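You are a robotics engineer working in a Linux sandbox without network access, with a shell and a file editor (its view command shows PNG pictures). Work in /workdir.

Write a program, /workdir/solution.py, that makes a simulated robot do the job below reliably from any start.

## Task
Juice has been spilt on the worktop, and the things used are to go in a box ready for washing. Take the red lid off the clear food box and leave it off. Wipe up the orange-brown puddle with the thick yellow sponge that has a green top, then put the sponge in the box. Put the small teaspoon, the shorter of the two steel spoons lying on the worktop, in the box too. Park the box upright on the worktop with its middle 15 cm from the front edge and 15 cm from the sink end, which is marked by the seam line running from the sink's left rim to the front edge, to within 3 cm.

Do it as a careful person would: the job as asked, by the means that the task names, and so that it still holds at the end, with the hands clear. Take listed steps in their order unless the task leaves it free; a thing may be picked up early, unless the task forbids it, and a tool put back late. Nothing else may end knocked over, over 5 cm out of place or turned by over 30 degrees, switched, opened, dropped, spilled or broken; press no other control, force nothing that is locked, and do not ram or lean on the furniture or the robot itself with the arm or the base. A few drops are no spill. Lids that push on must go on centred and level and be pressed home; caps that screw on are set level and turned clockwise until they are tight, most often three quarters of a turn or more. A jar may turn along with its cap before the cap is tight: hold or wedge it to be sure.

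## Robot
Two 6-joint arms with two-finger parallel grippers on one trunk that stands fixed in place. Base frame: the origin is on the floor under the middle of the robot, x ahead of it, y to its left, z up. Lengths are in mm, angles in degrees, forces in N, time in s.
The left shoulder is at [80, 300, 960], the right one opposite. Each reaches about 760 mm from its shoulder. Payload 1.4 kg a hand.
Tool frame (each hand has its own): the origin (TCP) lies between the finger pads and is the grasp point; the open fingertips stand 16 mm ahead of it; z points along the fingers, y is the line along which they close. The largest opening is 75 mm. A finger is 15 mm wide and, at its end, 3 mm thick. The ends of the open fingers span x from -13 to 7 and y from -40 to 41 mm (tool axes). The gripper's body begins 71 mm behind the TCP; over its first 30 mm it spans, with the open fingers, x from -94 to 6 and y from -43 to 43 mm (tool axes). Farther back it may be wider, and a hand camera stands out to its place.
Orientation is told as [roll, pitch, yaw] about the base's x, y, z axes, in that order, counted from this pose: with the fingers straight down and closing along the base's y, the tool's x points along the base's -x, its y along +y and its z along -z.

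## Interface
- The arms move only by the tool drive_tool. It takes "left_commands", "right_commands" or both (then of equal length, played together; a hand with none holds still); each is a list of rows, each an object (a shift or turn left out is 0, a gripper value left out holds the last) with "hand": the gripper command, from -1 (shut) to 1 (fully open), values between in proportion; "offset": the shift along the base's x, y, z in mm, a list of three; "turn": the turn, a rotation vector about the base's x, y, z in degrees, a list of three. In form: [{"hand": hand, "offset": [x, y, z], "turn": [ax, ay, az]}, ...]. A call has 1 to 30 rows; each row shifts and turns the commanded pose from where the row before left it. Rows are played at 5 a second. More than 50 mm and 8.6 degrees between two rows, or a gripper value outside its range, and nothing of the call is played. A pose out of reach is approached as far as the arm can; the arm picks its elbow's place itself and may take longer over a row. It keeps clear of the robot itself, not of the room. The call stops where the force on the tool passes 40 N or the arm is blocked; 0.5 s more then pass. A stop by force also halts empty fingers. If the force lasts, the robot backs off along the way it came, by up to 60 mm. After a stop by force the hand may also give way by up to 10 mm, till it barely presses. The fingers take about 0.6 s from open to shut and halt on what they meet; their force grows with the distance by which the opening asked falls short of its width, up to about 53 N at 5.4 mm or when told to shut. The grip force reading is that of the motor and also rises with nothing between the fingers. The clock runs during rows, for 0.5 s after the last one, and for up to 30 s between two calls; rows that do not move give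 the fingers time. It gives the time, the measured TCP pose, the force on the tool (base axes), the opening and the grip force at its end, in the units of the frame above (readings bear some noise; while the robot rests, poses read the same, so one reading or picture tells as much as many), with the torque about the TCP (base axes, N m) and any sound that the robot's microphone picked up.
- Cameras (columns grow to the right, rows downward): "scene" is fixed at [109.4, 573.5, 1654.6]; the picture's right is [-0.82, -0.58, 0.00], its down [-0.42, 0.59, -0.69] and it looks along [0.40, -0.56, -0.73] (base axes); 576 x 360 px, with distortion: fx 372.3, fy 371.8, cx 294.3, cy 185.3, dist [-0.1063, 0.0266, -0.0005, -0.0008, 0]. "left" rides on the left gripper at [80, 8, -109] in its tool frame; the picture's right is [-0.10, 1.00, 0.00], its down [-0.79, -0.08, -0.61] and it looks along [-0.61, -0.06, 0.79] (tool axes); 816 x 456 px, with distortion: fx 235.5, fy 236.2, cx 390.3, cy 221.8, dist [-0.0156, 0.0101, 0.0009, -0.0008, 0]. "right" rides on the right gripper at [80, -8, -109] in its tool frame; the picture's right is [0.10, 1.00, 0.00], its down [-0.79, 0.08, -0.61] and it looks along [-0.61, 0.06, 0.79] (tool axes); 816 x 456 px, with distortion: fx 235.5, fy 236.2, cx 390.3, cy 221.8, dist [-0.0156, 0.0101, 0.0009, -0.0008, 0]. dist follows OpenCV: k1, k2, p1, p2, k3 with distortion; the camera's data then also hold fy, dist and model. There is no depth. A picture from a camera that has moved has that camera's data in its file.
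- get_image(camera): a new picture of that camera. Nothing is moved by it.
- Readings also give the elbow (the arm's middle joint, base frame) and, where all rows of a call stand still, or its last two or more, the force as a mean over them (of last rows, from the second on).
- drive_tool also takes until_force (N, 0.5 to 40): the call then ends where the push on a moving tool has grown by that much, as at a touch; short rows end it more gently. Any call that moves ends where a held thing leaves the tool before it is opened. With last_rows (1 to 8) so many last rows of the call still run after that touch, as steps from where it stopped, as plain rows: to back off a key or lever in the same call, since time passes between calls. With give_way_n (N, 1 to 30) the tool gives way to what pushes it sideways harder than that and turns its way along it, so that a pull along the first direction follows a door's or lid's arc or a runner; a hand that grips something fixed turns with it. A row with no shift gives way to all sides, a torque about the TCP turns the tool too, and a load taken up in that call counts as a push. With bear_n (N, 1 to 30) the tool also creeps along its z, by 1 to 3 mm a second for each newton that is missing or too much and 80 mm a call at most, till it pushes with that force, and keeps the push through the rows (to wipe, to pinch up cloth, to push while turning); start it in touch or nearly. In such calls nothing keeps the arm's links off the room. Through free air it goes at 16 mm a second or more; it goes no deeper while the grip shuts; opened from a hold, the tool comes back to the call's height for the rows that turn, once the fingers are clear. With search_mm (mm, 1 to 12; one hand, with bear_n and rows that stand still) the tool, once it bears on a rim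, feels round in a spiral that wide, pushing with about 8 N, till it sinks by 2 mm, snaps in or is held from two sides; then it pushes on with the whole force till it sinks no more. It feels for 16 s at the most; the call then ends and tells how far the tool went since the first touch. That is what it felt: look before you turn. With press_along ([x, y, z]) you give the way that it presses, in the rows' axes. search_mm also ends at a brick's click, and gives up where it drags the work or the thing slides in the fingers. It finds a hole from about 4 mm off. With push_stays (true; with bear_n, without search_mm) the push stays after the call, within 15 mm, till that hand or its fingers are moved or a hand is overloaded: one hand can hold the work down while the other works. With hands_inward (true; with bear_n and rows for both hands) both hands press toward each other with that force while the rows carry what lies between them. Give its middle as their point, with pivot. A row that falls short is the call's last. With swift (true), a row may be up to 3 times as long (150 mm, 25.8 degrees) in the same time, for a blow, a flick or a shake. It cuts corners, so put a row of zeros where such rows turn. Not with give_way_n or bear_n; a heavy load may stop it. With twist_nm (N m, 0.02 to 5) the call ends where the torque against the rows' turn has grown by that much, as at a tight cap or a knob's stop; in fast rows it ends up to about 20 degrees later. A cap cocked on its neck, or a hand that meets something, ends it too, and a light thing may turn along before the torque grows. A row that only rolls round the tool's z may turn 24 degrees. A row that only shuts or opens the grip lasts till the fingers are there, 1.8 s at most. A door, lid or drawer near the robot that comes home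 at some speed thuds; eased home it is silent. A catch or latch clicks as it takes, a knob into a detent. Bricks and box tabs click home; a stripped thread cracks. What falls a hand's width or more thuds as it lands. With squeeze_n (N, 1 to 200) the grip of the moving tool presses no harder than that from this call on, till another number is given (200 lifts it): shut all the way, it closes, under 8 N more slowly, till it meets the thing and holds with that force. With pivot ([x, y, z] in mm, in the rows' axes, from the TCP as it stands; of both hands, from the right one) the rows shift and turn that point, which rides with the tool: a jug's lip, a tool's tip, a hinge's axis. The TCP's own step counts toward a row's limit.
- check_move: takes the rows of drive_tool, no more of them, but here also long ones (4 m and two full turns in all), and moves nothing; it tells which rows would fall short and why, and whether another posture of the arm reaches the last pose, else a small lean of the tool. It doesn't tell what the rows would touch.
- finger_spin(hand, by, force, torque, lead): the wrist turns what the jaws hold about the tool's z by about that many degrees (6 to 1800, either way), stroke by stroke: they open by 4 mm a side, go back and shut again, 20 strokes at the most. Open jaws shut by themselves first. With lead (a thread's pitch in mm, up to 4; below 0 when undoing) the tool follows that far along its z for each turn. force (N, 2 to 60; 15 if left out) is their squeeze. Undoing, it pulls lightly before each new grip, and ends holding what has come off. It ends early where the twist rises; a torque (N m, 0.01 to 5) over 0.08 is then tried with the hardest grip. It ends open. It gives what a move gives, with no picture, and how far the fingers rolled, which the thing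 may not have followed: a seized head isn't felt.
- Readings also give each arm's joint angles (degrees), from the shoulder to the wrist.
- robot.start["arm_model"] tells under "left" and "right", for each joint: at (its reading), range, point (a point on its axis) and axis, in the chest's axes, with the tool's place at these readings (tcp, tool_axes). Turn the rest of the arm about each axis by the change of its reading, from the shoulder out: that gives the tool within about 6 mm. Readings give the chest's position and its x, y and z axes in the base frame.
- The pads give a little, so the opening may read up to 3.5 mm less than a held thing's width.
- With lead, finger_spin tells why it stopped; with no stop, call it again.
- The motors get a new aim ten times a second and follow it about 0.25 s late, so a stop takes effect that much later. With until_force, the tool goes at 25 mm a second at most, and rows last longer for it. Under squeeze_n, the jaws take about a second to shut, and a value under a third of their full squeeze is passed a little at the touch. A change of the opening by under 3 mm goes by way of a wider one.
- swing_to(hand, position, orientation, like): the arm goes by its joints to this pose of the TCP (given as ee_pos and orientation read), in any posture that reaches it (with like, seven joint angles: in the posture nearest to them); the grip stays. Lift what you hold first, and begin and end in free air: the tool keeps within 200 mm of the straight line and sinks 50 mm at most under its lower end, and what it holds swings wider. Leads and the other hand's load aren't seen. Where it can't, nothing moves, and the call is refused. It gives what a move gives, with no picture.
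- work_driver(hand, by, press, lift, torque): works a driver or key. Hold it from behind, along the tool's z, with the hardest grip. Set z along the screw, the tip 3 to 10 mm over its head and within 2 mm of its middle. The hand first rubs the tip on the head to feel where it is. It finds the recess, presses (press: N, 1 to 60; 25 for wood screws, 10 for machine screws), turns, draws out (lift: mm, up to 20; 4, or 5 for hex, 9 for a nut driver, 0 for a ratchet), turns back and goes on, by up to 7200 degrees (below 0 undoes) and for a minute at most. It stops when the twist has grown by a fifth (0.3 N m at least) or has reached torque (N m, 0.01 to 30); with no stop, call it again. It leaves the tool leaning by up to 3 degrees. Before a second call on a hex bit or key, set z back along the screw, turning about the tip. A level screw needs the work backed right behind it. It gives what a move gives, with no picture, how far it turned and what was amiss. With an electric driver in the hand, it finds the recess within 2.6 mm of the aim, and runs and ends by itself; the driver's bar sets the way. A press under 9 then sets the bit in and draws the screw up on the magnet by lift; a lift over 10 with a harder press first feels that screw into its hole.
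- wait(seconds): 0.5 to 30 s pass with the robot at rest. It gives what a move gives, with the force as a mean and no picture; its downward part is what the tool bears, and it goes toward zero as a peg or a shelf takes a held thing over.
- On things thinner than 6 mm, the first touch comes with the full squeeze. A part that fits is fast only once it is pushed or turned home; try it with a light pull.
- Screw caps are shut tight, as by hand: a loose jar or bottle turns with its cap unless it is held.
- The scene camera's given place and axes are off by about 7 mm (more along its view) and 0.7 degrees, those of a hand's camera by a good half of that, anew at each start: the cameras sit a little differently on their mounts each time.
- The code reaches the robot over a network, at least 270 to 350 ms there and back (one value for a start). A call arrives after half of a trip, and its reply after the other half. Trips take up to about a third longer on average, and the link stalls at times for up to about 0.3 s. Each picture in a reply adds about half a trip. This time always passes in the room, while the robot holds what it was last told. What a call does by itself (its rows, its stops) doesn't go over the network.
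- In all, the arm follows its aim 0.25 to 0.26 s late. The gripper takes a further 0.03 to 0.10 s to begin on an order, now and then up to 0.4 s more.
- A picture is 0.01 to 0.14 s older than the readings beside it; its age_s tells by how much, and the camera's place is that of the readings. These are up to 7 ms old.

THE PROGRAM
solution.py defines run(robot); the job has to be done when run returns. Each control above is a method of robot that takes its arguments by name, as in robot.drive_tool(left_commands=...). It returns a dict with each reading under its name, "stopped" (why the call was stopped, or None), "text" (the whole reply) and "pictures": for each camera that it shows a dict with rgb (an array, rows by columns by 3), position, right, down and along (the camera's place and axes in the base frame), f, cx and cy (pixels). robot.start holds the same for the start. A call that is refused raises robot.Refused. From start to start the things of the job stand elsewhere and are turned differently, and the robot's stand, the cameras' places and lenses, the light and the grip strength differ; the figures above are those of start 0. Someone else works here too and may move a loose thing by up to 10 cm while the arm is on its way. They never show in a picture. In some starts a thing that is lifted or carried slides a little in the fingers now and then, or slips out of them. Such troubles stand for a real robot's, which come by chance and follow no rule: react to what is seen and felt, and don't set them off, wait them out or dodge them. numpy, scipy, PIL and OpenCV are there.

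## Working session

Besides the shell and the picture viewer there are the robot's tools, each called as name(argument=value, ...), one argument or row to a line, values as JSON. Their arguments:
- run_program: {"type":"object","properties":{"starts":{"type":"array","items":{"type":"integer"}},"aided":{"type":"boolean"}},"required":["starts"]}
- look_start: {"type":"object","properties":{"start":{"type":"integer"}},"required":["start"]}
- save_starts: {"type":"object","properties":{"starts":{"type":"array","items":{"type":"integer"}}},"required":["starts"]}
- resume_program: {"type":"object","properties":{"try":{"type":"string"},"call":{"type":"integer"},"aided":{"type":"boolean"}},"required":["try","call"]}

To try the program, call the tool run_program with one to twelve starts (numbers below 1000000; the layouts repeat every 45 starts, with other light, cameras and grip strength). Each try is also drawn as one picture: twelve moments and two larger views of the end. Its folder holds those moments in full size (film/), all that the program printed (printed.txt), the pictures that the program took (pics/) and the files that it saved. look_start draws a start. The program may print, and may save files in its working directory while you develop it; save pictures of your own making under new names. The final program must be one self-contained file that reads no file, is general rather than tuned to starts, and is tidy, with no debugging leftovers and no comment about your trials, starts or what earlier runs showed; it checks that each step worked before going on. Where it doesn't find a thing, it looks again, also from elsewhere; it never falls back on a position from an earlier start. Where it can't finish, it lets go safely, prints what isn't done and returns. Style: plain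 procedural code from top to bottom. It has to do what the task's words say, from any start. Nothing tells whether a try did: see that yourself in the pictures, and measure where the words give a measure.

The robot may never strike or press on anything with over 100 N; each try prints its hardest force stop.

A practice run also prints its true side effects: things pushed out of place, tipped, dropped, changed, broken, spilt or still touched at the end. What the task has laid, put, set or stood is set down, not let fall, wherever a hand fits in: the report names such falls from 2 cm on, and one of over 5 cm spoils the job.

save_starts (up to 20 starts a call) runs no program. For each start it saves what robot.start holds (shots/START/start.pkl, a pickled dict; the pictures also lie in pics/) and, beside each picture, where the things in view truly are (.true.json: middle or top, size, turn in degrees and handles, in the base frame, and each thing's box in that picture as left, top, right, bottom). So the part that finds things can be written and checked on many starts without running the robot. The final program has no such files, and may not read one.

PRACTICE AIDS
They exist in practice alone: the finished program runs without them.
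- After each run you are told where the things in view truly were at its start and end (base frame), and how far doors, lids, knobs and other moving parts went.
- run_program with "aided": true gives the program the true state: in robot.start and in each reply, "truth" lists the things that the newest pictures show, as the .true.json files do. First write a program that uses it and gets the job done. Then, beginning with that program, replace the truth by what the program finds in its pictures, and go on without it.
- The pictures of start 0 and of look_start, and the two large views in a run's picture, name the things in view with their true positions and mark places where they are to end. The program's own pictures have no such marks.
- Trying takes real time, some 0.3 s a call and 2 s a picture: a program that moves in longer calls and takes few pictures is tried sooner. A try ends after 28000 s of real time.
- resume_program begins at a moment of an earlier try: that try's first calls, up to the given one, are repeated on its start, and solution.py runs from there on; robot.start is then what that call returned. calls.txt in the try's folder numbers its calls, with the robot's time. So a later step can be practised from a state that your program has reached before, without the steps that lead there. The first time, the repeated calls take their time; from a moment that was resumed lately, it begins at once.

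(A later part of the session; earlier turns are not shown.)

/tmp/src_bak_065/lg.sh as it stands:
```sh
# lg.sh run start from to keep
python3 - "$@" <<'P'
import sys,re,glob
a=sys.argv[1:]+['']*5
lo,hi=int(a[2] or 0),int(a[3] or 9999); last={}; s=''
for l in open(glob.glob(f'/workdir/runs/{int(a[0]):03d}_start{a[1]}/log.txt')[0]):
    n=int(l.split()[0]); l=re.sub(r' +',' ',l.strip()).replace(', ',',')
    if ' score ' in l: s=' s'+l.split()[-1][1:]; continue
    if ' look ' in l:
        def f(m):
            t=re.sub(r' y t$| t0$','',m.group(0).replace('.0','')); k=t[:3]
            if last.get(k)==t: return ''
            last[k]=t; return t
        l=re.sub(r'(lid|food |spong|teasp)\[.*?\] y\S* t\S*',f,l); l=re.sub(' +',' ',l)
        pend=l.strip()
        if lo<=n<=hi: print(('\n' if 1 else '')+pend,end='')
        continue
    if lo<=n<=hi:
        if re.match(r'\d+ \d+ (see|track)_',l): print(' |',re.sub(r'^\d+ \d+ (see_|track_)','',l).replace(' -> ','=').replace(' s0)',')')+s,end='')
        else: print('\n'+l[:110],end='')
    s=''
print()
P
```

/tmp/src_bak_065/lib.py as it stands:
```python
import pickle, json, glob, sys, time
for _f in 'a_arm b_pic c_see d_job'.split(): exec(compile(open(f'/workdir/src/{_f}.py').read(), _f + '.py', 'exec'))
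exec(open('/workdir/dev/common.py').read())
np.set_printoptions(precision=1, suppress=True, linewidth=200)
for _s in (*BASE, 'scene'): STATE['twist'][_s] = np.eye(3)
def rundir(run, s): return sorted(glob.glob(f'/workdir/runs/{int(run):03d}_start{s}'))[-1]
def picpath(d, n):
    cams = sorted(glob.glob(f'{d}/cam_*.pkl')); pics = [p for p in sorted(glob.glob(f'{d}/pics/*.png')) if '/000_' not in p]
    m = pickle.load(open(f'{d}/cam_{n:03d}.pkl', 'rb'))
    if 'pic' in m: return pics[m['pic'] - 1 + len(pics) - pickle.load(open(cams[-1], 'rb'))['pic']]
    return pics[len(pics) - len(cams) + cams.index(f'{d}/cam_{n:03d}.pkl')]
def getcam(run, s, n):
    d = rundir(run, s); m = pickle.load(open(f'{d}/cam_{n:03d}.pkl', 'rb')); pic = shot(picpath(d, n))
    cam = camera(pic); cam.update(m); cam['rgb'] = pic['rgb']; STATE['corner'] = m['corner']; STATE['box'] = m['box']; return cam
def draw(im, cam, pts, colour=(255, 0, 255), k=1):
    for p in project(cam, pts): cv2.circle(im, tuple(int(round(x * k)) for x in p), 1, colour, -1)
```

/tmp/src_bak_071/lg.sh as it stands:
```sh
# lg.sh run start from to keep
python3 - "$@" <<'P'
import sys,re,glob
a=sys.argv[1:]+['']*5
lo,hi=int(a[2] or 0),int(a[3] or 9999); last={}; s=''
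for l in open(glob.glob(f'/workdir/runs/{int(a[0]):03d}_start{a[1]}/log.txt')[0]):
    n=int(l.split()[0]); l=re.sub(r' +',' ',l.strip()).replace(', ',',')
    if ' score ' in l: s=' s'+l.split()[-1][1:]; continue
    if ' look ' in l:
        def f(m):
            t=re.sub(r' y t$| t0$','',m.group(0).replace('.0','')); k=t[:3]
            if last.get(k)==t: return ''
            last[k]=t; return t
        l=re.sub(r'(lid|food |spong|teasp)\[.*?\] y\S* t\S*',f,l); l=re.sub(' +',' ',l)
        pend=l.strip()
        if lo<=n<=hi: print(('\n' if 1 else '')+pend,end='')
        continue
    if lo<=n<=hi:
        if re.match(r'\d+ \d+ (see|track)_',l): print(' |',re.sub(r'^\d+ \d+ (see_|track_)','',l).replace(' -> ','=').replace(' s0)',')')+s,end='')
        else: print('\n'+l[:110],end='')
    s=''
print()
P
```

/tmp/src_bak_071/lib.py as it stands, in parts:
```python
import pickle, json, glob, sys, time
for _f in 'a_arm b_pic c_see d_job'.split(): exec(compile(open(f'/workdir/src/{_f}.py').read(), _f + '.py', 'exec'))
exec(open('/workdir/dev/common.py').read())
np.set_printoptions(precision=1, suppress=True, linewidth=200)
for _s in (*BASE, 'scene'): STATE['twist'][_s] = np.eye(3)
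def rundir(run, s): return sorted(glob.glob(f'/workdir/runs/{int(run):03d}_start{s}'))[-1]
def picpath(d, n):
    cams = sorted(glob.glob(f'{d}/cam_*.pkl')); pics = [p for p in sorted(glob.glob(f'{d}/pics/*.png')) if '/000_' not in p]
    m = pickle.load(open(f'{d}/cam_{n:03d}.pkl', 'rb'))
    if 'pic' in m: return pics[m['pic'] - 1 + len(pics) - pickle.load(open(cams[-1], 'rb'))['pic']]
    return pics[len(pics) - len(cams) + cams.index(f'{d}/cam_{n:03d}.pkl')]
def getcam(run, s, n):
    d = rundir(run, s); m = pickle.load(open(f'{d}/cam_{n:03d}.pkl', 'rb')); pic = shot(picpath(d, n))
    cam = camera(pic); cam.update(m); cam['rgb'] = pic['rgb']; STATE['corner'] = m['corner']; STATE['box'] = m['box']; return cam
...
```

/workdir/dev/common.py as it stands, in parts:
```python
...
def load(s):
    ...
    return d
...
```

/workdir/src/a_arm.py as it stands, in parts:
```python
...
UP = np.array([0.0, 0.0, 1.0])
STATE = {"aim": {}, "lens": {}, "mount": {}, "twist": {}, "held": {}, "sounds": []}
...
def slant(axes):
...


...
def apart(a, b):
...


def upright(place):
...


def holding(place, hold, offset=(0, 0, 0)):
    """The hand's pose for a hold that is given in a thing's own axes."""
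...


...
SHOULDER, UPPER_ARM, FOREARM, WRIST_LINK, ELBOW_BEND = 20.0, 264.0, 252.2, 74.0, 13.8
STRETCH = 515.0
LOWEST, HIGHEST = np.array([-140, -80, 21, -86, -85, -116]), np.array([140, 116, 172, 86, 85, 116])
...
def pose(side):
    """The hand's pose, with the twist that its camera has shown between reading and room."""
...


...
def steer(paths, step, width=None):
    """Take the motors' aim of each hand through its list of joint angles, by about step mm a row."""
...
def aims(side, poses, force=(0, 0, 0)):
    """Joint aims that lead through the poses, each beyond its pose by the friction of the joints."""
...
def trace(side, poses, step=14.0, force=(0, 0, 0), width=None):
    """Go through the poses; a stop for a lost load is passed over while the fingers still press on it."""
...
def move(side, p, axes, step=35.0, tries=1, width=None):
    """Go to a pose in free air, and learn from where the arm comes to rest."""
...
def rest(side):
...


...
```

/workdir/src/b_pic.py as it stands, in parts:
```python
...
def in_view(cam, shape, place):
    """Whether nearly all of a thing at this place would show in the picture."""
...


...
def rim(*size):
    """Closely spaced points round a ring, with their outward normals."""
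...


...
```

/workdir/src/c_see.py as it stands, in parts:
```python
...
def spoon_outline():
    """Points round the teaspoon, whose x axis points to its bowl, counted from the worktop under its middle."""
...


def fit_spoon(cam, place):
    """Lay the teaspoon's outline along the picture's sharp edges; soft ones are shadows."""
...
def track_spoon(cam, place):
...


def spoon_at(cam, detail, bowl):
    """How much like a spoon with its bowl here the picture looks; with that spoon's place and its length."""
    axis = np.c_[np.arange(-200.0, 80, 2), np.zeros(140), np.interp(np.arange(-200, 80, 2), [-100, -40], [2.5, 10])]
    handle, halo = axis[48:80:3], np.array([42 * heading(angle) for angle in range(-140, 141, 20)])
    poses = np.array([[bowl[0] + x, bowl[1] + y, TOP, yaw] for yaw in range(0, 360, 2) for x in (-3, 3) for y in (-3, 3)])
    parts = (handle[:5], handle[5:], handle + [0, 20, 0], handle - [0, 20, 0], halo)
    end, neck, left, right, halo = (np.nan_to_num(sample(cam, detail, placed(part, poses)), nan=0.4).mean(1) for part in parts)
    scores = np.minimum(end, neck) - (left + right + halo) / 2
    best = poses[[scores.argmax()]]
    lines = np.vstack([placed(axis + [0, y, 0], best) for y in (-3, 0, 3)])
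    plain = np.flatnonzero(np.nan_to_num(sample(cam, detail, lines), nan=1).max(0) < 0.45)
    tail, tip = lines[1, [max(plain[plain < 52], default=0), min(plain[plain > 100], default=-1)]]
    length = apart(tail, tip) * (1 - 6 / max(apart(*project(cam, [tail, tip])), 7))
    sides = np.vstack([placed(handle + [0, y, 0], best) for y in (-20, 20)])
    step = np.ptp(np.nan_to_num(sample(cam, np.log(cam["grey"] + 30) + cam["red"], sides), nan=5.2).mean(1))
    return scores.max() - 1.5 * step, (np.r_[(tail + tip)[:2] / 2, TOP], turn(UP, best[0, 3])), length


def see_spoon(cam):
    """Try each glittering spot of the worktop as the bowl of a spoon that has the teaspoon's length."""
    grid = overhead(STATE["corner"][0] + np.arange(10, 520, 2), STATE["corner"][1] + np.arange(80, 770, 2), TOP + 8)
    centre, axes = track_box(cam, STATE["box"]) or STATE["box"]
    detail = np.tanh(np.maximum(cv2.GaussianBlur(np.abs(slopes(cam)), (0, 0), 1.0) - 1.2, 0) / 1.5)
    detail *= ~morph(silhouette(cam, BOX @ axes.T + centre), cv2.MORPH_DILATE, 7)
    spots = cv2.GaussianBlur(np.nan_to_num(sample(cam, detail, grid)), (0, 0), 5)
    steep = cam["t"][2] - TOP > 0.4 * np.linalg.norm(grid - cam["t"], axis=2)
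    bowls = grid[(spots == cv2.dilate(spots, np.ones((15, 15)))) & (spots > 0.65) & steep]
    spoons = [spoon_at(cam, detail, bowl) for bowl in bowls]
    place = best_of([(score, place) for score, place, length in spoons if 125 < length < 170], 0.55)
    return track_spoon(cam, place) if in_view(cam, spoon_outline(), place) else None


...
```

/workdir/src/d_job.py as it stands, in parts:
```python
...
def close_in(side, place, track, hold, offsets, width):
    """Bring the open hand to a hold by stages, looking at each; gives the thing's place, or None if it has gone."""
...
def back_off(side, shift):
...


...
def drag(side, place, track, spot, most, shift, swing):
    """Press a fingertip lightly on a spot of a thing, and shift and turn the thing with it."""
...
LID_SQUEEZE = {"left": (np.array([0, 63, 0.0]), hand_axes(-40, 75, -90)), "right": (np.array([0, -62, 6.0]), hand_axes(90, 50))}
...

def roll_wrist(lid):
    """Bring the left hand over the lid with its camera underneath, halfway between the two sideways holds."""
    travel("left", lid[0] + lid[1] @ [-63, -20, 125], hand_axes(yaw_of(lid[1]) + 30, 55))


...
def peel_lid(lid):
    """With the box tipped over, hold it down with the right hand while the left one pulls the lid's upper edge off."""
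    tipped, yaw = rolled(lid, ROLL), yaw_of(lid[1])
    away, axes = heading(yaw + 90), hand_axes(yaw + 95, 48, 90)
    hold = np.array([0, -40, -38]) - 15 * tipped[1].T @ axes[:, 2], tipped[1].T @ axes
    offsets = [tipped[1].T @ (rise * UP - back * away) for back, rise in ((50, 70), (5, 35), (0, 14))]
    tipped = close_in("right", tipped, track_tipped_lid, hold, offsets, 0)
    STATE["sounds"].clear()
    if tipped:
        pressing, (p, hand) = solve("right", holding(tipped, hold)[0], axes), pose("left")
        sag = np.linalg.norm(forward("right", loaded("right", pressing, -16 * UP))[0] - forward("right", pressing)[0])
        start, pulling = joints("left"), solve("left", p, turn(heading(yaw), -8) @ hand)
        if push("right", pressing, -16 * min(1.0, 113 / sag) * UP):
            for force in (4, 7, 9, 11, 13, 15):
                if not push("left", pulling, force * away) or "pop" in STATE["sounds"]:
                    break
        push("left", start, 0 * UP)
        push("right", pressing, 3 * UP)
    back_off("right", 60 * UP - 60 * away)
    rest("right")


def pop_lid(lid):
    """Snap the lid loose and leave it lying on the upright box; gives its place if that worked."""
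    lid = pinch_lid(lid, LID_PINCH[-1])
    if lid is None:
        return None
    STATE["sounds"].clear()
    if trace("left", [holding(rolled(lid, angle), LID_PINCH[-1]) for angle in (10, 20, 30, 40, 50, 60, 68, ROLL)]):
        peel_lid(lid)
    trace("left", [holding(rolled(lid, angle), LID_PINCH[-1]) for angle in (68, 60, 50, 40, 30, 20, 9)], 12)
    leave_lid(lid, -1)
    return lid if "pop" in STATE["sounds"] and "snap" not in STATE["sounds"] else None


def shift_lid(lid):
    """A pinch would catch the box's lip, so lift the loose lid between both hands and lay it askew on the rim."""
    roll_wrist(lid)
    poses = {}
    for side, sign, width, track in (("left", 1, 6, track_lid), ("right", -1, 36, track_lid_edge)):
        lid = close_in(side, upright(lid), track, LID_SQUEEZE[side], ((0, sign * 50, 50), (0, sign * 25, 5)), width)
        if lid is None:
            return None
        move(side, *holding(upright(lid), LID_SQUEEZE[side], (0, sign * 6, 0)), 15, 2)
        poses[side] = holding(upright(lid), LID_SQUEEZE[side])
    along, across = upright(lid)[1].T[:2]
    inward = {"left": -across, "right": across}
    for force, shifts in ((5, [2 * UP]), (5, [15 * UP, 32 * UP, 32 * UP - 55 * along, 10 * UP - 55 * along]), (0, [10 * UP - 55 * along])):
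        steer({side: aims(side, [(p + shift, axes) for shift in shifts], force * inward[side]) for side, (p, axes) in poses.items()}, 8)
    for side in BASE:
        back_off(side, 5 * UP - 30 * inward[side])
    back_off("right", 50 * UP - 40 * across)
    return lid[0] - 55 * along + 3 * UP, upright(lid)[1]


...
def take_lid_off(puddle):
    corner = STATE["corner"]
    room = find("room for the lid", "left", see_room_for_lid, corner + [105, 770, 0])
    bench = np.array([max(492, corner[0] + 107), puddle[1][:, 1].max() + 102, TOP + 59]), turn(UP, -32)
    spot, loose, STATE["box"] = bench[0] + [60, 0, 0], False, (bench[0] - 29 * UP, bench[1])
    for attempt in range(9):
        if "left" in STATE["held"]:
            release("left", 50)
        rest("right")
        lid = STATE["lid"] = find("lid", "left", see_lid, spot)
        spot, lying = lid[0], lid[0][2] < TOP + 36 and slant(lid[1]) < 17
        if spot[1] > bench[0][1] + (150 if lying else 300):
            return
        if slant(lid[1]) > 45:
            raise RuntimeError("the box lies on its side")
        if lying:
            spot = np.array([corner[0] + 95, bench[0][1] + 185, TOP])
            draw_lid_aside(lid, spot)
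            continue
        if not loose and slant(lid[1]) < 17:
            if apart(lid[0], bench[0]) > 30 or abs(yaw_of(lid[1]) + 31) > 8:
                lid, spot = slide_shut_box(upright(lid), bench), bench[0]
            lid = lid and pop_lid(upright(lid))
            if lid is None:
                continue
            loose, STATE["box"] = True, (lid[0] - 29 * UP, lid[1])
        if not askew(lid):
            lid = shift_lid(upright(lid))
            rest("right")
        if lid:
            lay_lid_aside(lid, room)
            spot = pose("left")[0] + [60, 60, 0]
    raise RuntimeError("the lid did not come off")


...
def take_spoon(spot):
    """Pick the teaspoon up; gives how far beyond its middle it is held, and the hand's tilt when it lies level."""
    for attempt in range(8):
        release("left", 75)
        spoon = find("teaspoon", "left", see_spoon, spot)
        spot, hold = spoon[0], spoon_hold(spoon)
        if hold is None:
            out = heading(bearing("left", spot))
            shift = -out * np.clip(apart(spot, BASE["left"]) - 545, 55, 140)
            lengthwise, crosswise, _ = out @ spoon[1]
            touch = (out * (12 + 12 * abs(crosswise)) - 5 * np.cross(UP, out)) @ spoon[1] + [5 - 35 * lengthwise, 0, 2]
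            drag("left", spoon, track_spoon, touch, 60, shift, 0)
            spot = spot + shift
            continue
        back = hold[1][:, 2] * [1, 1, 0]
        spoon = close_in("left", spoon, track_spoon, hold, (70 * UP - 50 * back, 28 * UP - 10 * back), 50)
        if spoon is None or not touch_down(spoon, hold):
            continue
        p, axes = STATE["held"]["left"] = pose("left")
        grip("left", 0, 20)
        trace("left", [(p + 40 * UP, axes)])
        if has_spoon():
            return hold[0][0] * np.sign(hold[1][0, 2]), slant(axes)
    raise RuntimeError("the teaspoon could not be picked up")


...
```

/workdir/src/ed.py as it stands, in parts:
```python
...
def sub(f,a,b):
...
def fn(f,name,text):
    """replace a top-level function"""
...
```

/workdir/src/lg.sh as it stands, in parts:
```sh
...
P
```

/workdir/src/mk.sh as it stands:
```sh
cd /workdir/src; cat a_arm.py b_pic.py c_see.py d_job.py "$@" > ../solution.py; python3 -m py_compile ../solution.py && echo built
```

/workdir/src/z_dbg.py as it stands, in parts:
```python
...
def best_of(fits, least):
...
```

```bash
cd /workdir/src; cat sp.py; cat > t44.py <<'E'
exec(open('sp.py').read())
for r in map(int,sys.argv[1:]):
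  out=[]
  for d in sorted(glob.glob(f'/workdir/runs/{r:03d}_start*')):
    s=int(d.split('start')[-1]); L=open(d+'/log.txt').read().split('\n')
    for i,l in enumerate(L):
        if 'see_spoon -> (' in l:
            n=int(l.split()[0]); sc=[x.split()[-1] for x in L[i-4:i] if 'score' in x and int(x.split()[0])==n]
            T=pickle.load(open(d+'/cam_%03d.pkl'%n,'rb'))
            p=np.array(eval(re.search(r'\((\[.*?\])',l)[1]))
            e=apart(p,T['truth']['teaspoon']['centre']) if 'teaspoon' in T['truth'] else -1
            out.append('%d%s:%s e%d'%(s,T['name'][0],'/'.join(x[1:] for x in sc),e))
  print(r,'; '.join(out))
E
python3 t44.py 65 67 76 78
```

```text
exec(open('lib.py').read())
def spoon_cases(runs):
    out=[]
    for r in runs:
        for d in sorted(glob.glob(f'/workdir/runs/{r:03d}_start*')):
            s=int(d.split('start')[-1]); on=False
            for l in open(d+'/log.txt'):
                m=re.match(r'\s*(\d+).*(see|track)_spoon -> (None|\(\[(.*?)\] y(\S+))',l)
                if m: out.append((r,s,int(m[1]),m[2],None if m[3]=='None' else (np.array(eval(m[4]),float),turn(UP,float(m[5])))))
    return out
def crop(cam,c,k=3,w=110,h=80,marks=()):
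    u,v=project(cam,c)[0]; im=cv2.resize(cam['rgb'],None,fx=k,fy=k,interpolation=cv2.INTER_CUBIC)
    for pts,col in marks:
        for p in project(cam,pts): cv2.circle(im,tuple(int(round((x+.5)*k-.5)) for x in p),1,col,-1)
    return cv2.getRectSubPix(im,(2*w*k,2*h*k),(float(np.clip(u,0,800)*k),float(np.clip(v,0,450)*k)))[::-1,::-1].copy()
def sheet(ims,cols):
    while len(ims)%cols: ims.append(ims[0]*0)
    save('a',np.vstack([np.hstack(ims[i:i+cols]) for i in range(0,len(ims),cols)]))
65 32l:.88/.63 e1; 33l:.81/.57 e18; 33l:.78/.55 e10; 34l:.82/.51 e13; 34l:.86/.61 e4; 36l:.96/.63 e4; 37l:.72/.47 e5; 37l:.91/.51 e5; 38l:.84/.49 e3; 38s:.73/.61 e16; 39l:.88/.50 e5; 40l:.88/.59 e1; 42l:.87/.57 e2; 43l:.95/.68 e7
67 100l:.72/.47 e2; 100l:.82/.55 e0; 101l:.93/.51 e3; 101l:.91/.50 e0; 101l:.95/.49 e1; 101l:.97/.61 e7; 101l:.94/.47 e3; 102l:.81/.49 e2; 102l:.76/.57 e3; 90l:.93/.60 e15; 91l:.88/.50 e3; 92l:.70/.38 e34; 92l:.91/.60 e3; 97l:.84/.56 e15; 97l:.80/.53 e8; 98s:.98/.56 e9; 98l:.64/.52 e9; 98l:.96/.53 e13; 99l:.93/.55 e1; 99l:.71/.51 e3
76 103l:.99/.52 e5; 104l:.85/.42 e2; 105l:.81/.47 e18; 105l:.69/.56 e25; 106l:.92/.57 e9; 110l:.67/.53 e8; 114l:.72/.59 e12; 114l:.97/.58 e14; 118l:.96/.53 e9; 125l:.89/.52 e4; 94l:.91/.64 e4; 94l:.94/.58 e1; 95l:.75/.59 e5; 95l:.91/.61 e7; 96l:.74/.57 e0; 96l:.97/.68 e4; 96l:.99/.67 e4
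78 105l:.82/.50 e11; 105l:.68/.45 e13; 121l:.80/.55 e2; 121l:.56/.54 e10; 121l:.93/.67 e7; 131l:.90/.50 e2; 135l:.94/.60 e3; 135l:.97/.64 e9; 135l:.95/.63 e5; 137l:.78/.44 e2; 137l:.84/.62 e3; 142l:.86/.51 e4; 142l:.84/.47 e0; 143l:.78/.52 e7; 143l:.97/.55 e6; 144l:.96/.60 e2; 144l:.79/.57 e5; 144l:.82/.55 e7; 144l:.81/.44 e8; 144l:.80/.35 e204; 144s:.70/.67 e19; 144l:.65/.52 e7; 144l:.71/.50 e2; 144l:.77/.47 e10; 147l:.83/.52 e4; 147l:.83/.55 e0; 152l:.84/.45 e3; 156l:.84/.52 e5; 156l:.96/.50 e8
```

```bash
cd /workdir/src; cp -r /workdir/src /tmp/src_bak_078; cat ed.py; cat > /tmp/e1.py <<'E'
from ed import *
sub('c_see.py','''    return track_spoon(cam, place) if in_view(cam, spoon_outline(), place) else None''','''    return best_of([fit_spoon(cam, place)], 0.4) if in_view(cam, spoon_outline(), place) else None''')
sub('c_see.py','''def spoon_at(cam, detail, bowl):''','''def track_covered_spoon(cam, place):
    """Shut fingers right over the teaspoon may hide its bowl; then the last sighting stands."""
    return track_spoon(cam, place) or place


def spoon_at(cam, detail, bowl):''')
sub('d_job.py','drag("left", spoon, track_spoon, touch','drag("left", spoon, track_covered_spoon, touch')
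fn('d_job.py','shift_lid','''def squeeze_lid(poses, across, force, shifts):
    """Take both hands through the shifts while they press toward each other; gives their distance."""
    inward = {"left": -force * across, "right": force * across}
    steer({side: aims(side, [(p + shift, axes) for shift in shifts], inward[side]) for side, (p, axes) in poses.items()}, 8)
    return apart(pose("left")[0], pose("right")[0])


def shift_lid(lid, lower):
    """A pinch would catch the box's lip, so lift the loose lid between both hands and lay it askew on the rim."""
    roll_wrist(lid)
    poses = {}
    for side, sign, width, track in (("left", 1, 6, track_lid), ("right", -1, 36, track_lid_edge)):
        lid = close_in(side, upright(lid), track, LID_SQUEEZE[side], ((0, sign * 50, 50), (0, sign * 25, 5)), width)
        if lid is None:
            return None
        move(side, *holding(upright(lid), LID_SQUEEZE[side], (0, sign * 6, -lower)), 15, 2)
        poses[side] = holding(upright(lid), LID_SQUEEZE[side], -lower * UP)
    along, across = upright(lid)[1].T[:2]
    span = squeeze_lid(poses, across, 5, [2 * UP])
    lifted = squeeze_lid(poses, across, 5, [15 * UP, 32 * UP]) > span - 16
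    if lifted:
        squeeze_lid(poses, across, 5, [32 * UP - 55 * along, 10 * UP - 55 * along])
        squeeze_lid(poses, across, 0, [10 * UP - 55 * along])
    back_off("left", 5 * UP + 30 * across)
    back_off("right", 5 * UP - 30 * across)
    back_off("right", 50 * UP - 40 * across)
    return (lid[0] - 55 * along + 3 * UP, upright(lid)[1]) if lifted else None
''')
sub('d_job.py','''def roll_wrist(lid):''','''def lid_is_loose():
    """Whether the lid was last heard to pop off rather than to snap on."""
    return [sound for sound in STATE["sounds"] if sound in ("pop", "snap")][-1:] == ["pop"]


def roll_wrist(lid):''')
sub('d_job.py','''    STATE["sounds"].clear()
    if tipped:''','''    if tipped:''')
sub('d_job.py','''or "pop" in STATE["sounds"]:''','''or lid_is_loose():''')
sub('d_job.py','''    STATE["sounds"].clear()
    if trace("left", [holding(rolled''','''    if trace("left", [holding(rolled''')
sub('d_job.py','''    return lid if "pop" in STATE["sounds"] and "snap" not in STATE["sounds"] else None''','''    return lid if lid_is_loose() else None''')
sub('d_job.py','''    spot, loose, STATE["box"] = bench[0] + [60, 0, 0], False, (bench[0] - 29 * UP, bench[1])''','''    spot, lower, STATE["box"] = bench[0] + [60, 0, 0], 0, (bench[0] - 29 * UP, bench[1])''')
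sub('d_job.py','''        if not loose and slant(lid[1]) < 17:''','''        if not lid_is_loose() and slant(lid[1]) < 17:''')
sub('d_job.py','''            loose, STATE["box"] = True, (lid[0] - 29 * UP, lid[1])''','''            STATE["box"] = lid[0] - 29 * UP, lid[1]''')
sub('d_job.py','''            lid = shift_lid(upright(lid))
            rest("right")
        if lid:''','''            lid, lower = shift_lid(upright(lid), lower), (lower + 3) % 9
            rest("right")
        if lid and lid_is_loose():''')
E
python3 /tmp/e1.py; grep -h '!! .*heard' ../runs/07[68]_*/log.txt | sed 's/.*heard/heard/' | sort | uniq -c; sed -n '/^def take_lid_off/,/^# ---/p' d_job.py
```

```text
import re
def sub(f,a,b):
    s=open(f).read(); assert s.count(a)==1,(f,a,s.count(a)); open(f,'w').write(s.replace(a,b))
def fn(f,name,text):
    """replace a top-level function"""
    s=open(f).read(); m=re.search(r'^def %s\(.*?(?=^\n\n\S|\Z)'%name,s,re.M|re.S); assert m,name
    t=text.strip('\n')+'\n' if text.strip() else ''
    open(f,'w').write(s[:m.start()]+t+s[m.end()+(0 if t else 2):])
     24 heard: pop
      1 heard: snap
def take_lid_off(puddle):
    corner = STATE["corner"]
    room = find("room for the lid", "left", see_room_for_lid, corner + [105, 770, 0])
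    bench = np.array([max(492, corner[0] + 107), puddle[1][:, 1].max() + 102, TOP + 59]), turn(UP, -32)
    spot, loose, STATE["box"] = bench[0] + [60, 0, 0], False, (bench[0] - 29 * UP, bench[1])
    for attempt in range(9):
        if "left" in STATE["held"]:
            release("left", 50)
        rest("right")
        lid = STATE["lid"] = find("lid", "left", see_lid, spot)
        spot, lying = lid[0], lid[0][2] < TOP + 36 and slant(lid[1]) < 17
        if spot[1] > bench[0][1] + (150 if lying else 300):
            return
        if slant(lid[1]) > 45:
            raise RuntimeError("the box lies on its side")
        if lying:
            spot = np.array([corner[0] + 95, bench[0][1] + 185, TOP])
            draw_lid_aside(lid, spot)
            continue
        if not loose and slant(lid[1]) < 17:
            if apart(lid[0], bench[0]) > 30 or abs(yaw_of(lid[1]) + 31) > 8:
                lid, spot = slide_shut_box(upright(lid), bench), bench[0]
            lid = lid and pop_lid(upright(lid))
            if lid is None:
                continue
            loose, STATE["box"] = True, (lid[0] - 29 * UP, lid[1])
        if not askew(lid):
            lid = shift_lid(upright(lid))
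            rest("right")
        if lid:
            lay_lid_aside(lid, room)
            spot = pose("left")[0] + [60, 60, 0]
    raise RuntimeError("the lid did not come off")


# ---------------------------------------------------------------- the boxTraceback (most recent call last):
  File "/tmp/e1.py", line 1, in <module>
    from ed import *
ModuleNotFoundError: No module named 'ed'
```

```bash
cd /workdir/src; python3 - <<'E'
s=open('/tmp/e1.py').read()
s=s.replace('''        if lid and lid_is_loose():\'\'\')''','''        if lid:\'\'\')''').replace("if lifted else None","if lifted and lid_is_loose() else None")
exec(s)
E
sed -n '/^def squeeze_lid/,/^def lay_lid/p' d_job.py; sed -n '/^def take_lid_off/,/^# ---/p' d_job.py; sh lg.sh 078 143 120 140;  grep -E '^(13[0-5]) ' ../runs/078_start143/joints.txt | sed 's/read .* p / p /' | cut -c1-190
```

```text
def squeeze_lid(poses, across, force, shifts):
    """Take both hands through the shifts while they press toward each other; gives their distance."""
    inward = {"left": -force * across, "right": force * across}
    steer({side: aims(side, [(p + shift, axes) for shift in shifts], inward[side]) for side, (p, axes) in poses.items()}, 8)
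    return apart(pose("left")[0], pose("right")[0])


def shift_lid(lid, lower):
    """A pinch would catch the box's lip, so lift the loose lid between both hands and lay it askew on the rim."""
    roll_wrist(lid)
    poses = {}
    for side, sign, width, track in (("left", 1, 6, track_lid), ("right", -1, 36, track_lid_edge)):
        lid = close_in(side, upright(lid), track, LID_SQUEEZE[side], ((0, sign * 50, 50), (0, sign * 25, 5)), width)
        if lid is None:
            return None
        move(side, *holding(upright(lid), LID_SQUEEZE[side], (0, sign * 6, -lower)), 15, 2)
        poses[side] = holding(upright(lid), LID_SQUEEZE[side], -lower * UP)
    along, across = upright(lid)[1].T[:2]
    span = squeeze_lid(poses, across, 5, [2 * UP])
    lifted = squeeze_lid(poses, across, 5, [15 * UP, 32 * UP]) > span - 16
    if lifted:
        squeeze_lid(poses, across, 5, [32 * UP - 55 * along, 10 * UP - 55 * along])
        squeeze_lid(poses, across, 0, [10 * UP - 55 * along])
    back_off("left", 5 * UP + 30 * across)
    back_off("right", 5 * UP - 30 * across)
    back_off("right", 50 * UP - 40 * across)
    return (lid[0] - 55 * along + 3 * UP, upright(lid)[1]) if lifted and lid_is_loose() else None


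def lay_lid_aside(lid, room):
def take_lid_off(puddle):
    corner = STATE["corner"]
    room = find("room for the lid", "left", see_room_for_lid, corner + [105, 770, 0])
    bench = np.array([max(492, corner[0] + 107), puddle[1][:, 1].max() + 102, TOP + 59]), turn(UP, -32)
    spot, lower, STATE["box"] = bench[0] + [60, 0, 0], 0, (bench[0] - 29 * UP, bench[1])
    for attempt in range(9):
        if "left" in STATE["held"]:
            release("left", 50)
        rest("right")
        lid = STATE["lid"] = find("lid", "left", see_lid, spot)
        spot, lying = lid[0], lid[0][2] < TOP + 36 and slant(lid[1]) < 17
        if spot[1] > bench[0][1] + (150 if lying else 300):
            return
        if slant(lid[1]) > 45:
            raise RuntimeError("the box lies on its side")
        if lying:
            spot = np.array([corner[0] + 95, bench[0][1] + 185, TOP])
            draw_lid_aside(lid, spot)
            continue
        if not lid_is_loose() and slant(lid[1]) < 17:
            if apart(lid[0], bench[0]) > 30 or abs(yaw_of(lid[1]) + 31) > 8:
                lid, spot = slide_shut_box(upright(lid), bench), bench[0]
            lid = lid and pop_lid(upright(lid))
            if lid is None:
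                continue
            STATE["box"] = lid[0] - 29 * UP, lid[1]
        if not askew(lid):
            lid, lower = shift_lid(upright(lid), lower), (lower + 3) % 9
            rest("right")
        if lid:
            lay_lid_aside(lid, room)
            spot = pose("left")[0] + [60, 60, 0]
    raise RuntimeError("the lid did not come off")


# ---------------------------------------------------------------- the box

121 200 look left [464,130,1035] food [496,125,930] y24 | box=([493,122,939] y23) s.56
121 200 put_box -> ([493,122,939] y23 s0)
122 205 > wipe_puddle([[552,-36,900],arr(2836,3)])
122 205 > take_sponge([712,-66,900])
123 206 grip right 75 -> 74.9 f0.0 at [402,-372,1089]
125 208 look right [509,-140,1089] | sponge=([736,-54,943] y-164 s3) s.94
125 208 > drag(right,([736,-54,943] y16 s0),track_sponge,[-2,1,13],75,[-142,-52,0],3.51)
127 214 look right [685,-71,1038] | sponge=([747,-44,942] y15) s.00
132 221 swinging 3
132 221 look right [739,-48,967] spong[760,-49,916] | sponge=([764,-36,945] y15) s.97
133 222 !! ['right'] stopped in row 1 (right hand): the force on the tool passed its limit at 40 N (the readin
134 224 grip right 75 -> 74.9 f0.1 at [746,-47,995]
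137 229 look right [486,-144,1079] | sponge=([770,-37,925] y15) s.87
137 229 > drag(right,([770,-37,925] y15 s0),track_sponge,[-3,1,13],75,[-136,-50,0],5.80)
140 234 look right [714,-55,1012] | sponge=([752,-41,940] y17) s.95
133 right rows 2 aim [17.1 69.6 22.7 28.9  0.7 88.1] q [16.6 68.5 27.4 22.5  0.7 89.4]  p [743, -49, 977] F [-5, -1, -2]
134 right rows 2 aim [16.6 68.5 27.4 22.5  0.7 89.4] q [16.7 67.5 27.7 20.2  0.4 89.3]  p [746, -47, 995] F [8, 2, 3]
135 right rows 2 aim [16.4 58.6 45.4  1.   1.3 90.1] q [16.7 59.6 45.4  3.9  0.7 89.4]  p [743, -46, 1010] F [17, 5, 1]
```

```bash
cd /workdir/src; grep -h 'force on the tool' ../runs/0[67]*/log.txt | cut -c1-260 | head; grep -l 'force on the tool' ../runs/0[67]*/log.txt; ls ../runs/078_start143; cat ../runs/078_start143/printed.txt | tail -12
```

```text
130   225       !! ['left'] stopped in row 1 (left hand): the force on the tool passed its limit at 40 N (the readings are from after the stop); the commanded pose is now the measured one
141   245       !! ['left'] stopped in row 1 (left hand): the force on the tool passed its limit at 40 N (the readings are from after the stop); the commanded pose is now the measured one
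 58    85       !! ['left'] stopped in row 1 (right hand): the force on the tool passed its limit at 40 N (the readings are from after the stop); the commanded pose is now the measured one
133   222     !! ['right'] stopped in row 1 (right hand): the force on the tool passed its limit at 40 N (the readings are from after the stop); the commanded pose is now the measured one
../runs/072_start94/log.txt
../runs/076_start105/log.txt
../runs/078_start143/log.txt
calls.txt
cam_004.pkl
cam_006.pkl
cam_008.pkl
cam_011.pkl
cam_013.pkl
cam_016.pkl
cam_019.pkl
cam_028.pkl
cam_030.pkl
cam_032.pkl
cam_038.pkl
cam_041.pkl
cam_044.pkl
cam_061.pkl
cam_063.pkl
cam_067.pkl
cam_070.pkl
cam_073.pkl
cam_074.pkl
cam_084.pkl
cam_086.pkl
cam_089.pkl
cam_104.pkl
cam_106.pkl
cam_108.pkl
cam_111.pkl
cam_121.pkl
cam_125.pkl
cam_127.pkl
cam_132.pkl
cam_137.pkl
cam_140.pkl
cam_143.pkl
cam_150.pkl
cam_153.pkl
cam_156.pkl
cam_166.pkl
cam_169.pkl
cam_183.pkl
cam_185.pkl
cam_187.pkl
cam_190.pkl
cam_204.pkl
cam_205.pkl
cam_209.pkl
cam_212.pkl
cam_215.pkl
cam_222.pkl
cam_225.pkl
cam_228.pkl
cam_235.pkl
cam_237.pkl
cam_239.pkl
cam_246.pkl
cam_247.pkl
cam_250.pkl
cam_252.pkl
cam_255.pkl
cam_264.pkl
cam_266.pkl
film
film.png
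joints.txt
log.txt
pics
printed.txt
solution.py
st_006_take_lid_off.pkl
st_011_pinch_lid.pkl
st_011_slide_shut_box.pkl
st_024_pinch_lid.pkl
st_024_pop_lid.pkl
st_036_peel_lid.pkl
st_057_shift_lid.pkl
st_080_lay_lid_aside.pkl
st_080_pinch_lid.pkl
st_104_put_box.pkl
st_106_slide_box.pkl
st_122_take_sponge.pkl
st_122_wipe_puddle.pkl
st_125_drag.pkl
st_137_drag.pkl
st_169_wipe.pkl
st_183_load_sponge.pkl
st_206_load_spoon.pkl
st_206_take_spoon.pkl
st_209_drag.pkl
st_247_park_box.pkl
st_250_slide_box.pkl
st_266_let_go.pkl
```

```bash
cd /workdir/src; sed -i 's/^STRETCH = 515.0/STRETCH = 511.5/' a_arm.py; awk 'length>120 {print FILENAME":"FNR": "length}' a_arm.py b_pic.py c_see.py d_job.py | tr '\n' ' '; cat lib.py; python3 - <<'E'
import ast,collections
src=''.join(open(f).read() for f in ['a_arm.py','b_pic.py','c_see.py','d_job.py'])
t=ast.parse(src)
names=collections.Counter(n.id for n in ast.walk(t) if isinstance(n,ast.Name) and isinstance(n.ctx,ast.Load))
for n in t.body:
    if isinstance(n,ast.FunctionDef):
        if names[n.name]==0: print('unused fn',n.name)
        loads={x.id for x in ast.walk(n) if isinstance(x,ast.Name) and isinstance(x.ctx,ast.Load)}
        st={x.id for x in ast.walk(n) if isinstance(x,ast.Name) and isinstance(x.ctx,ast.Store)}|{a.arg for a in n.args.args}
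        u=st-loads-{'attempt','_'}
        if u: print(n.name,'unused',u)
    if isinstance(n,ast.Assign):
        for x in ast.walk(n.targets[0]):
            if isinstance(x,ast.Name) and names[x.id]==0: print('unused',x.id)
E
```

```text
b_pic.py:10: 125 b_pic.py:37: 125 b_pic.py:38: 128 b_pic.py:69: 131 b_pic.py:127: 121 b_pic.py:141: 123 b_pic.py:158: 136 b_pic.py:191: 130 b_pic.py:215: 133 b_pic.py:229: 127 c_see.py:5: 132 c_see.py:23: 153 c_see.py:38: 133 c_see.py:52: 121 c_see.py:104: 121 c_see.py:116: 125 c_see.py:131: 146 c_see.py:134: 156 c_see.py:172: 130 c_see.py:195: 132 c_see.py:215: 122 c_see.py:217: 127 c_see.py:250: 125 c_see.py:254: 123 d_job.py:88: 128 d_job.py:170: 124 d_job.py:206: 130 d_job.py:218: 123 d_job.py:355: 135 d_job.py:383: 127 d_job.py:398: 121 d_job.py:460: 129 d_job.py:472: 127 d_job.py:522: 129 d_job.py:559: 130 import pickle, json, glob, sys, time
for _f in 'a_arm b_pic c_see d_job'.split(): exec(compile(open(f'/workdir/src/{_f}.py').read(), _f + '.py', 'exec'))
exec(open('/workdir/dev/common.py').read())
np.set_printoptions(precision=1, suppress=True, linewidth=200)
for _s in (*BASE, 'scene'): STATE['twist'][_s] = np.eye(3)
def rundir(run, s): return sorted(glob.glob(f'/workdir/runs/{int(run):03d}_start{s}'))[-1]
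def picpath(d, n):
    cams = sorted(glob.glob(f'{d}/cam_*.pkl')); pics = [p for p in sorted(glob.glob(f'{d}/pics/*.png')) if '/000_' not in p]
    m = pickle.load(open(f'{d}/cam_{n:03d}.pkl', 'rb'))
    if 'pic' in m: return pics[m['pic'] - 1 + len(pics) - pickle.load(open(cams[-1], 'rb'))['pic']]
    return pics[len(pics) - len(cams) + cams.index(f'{d}/cam_{n:03d}.pkl')]
def getcam(run, s, n):
    d = rundir(run, s); m = pickle.load(open(f'{d}/cam_{n:03d}.pkl', 'rb')); pic = shot(picpath(d, n))
    cam = camera(pic); cam.update(m); cam['rgb'] = pic['rgb']; STATE['corner'] = m['corner']; STATE['box'] = m['box']; return cam
def draw(im, cam, pts, colour=(255, 0, 255), k=1):
    for p in project(cam, pts): cv2.circle(im, tuple(int(round(x * k)) for x in p), 1, colour, -1)
patches unused {'count'}
unused fn run
```

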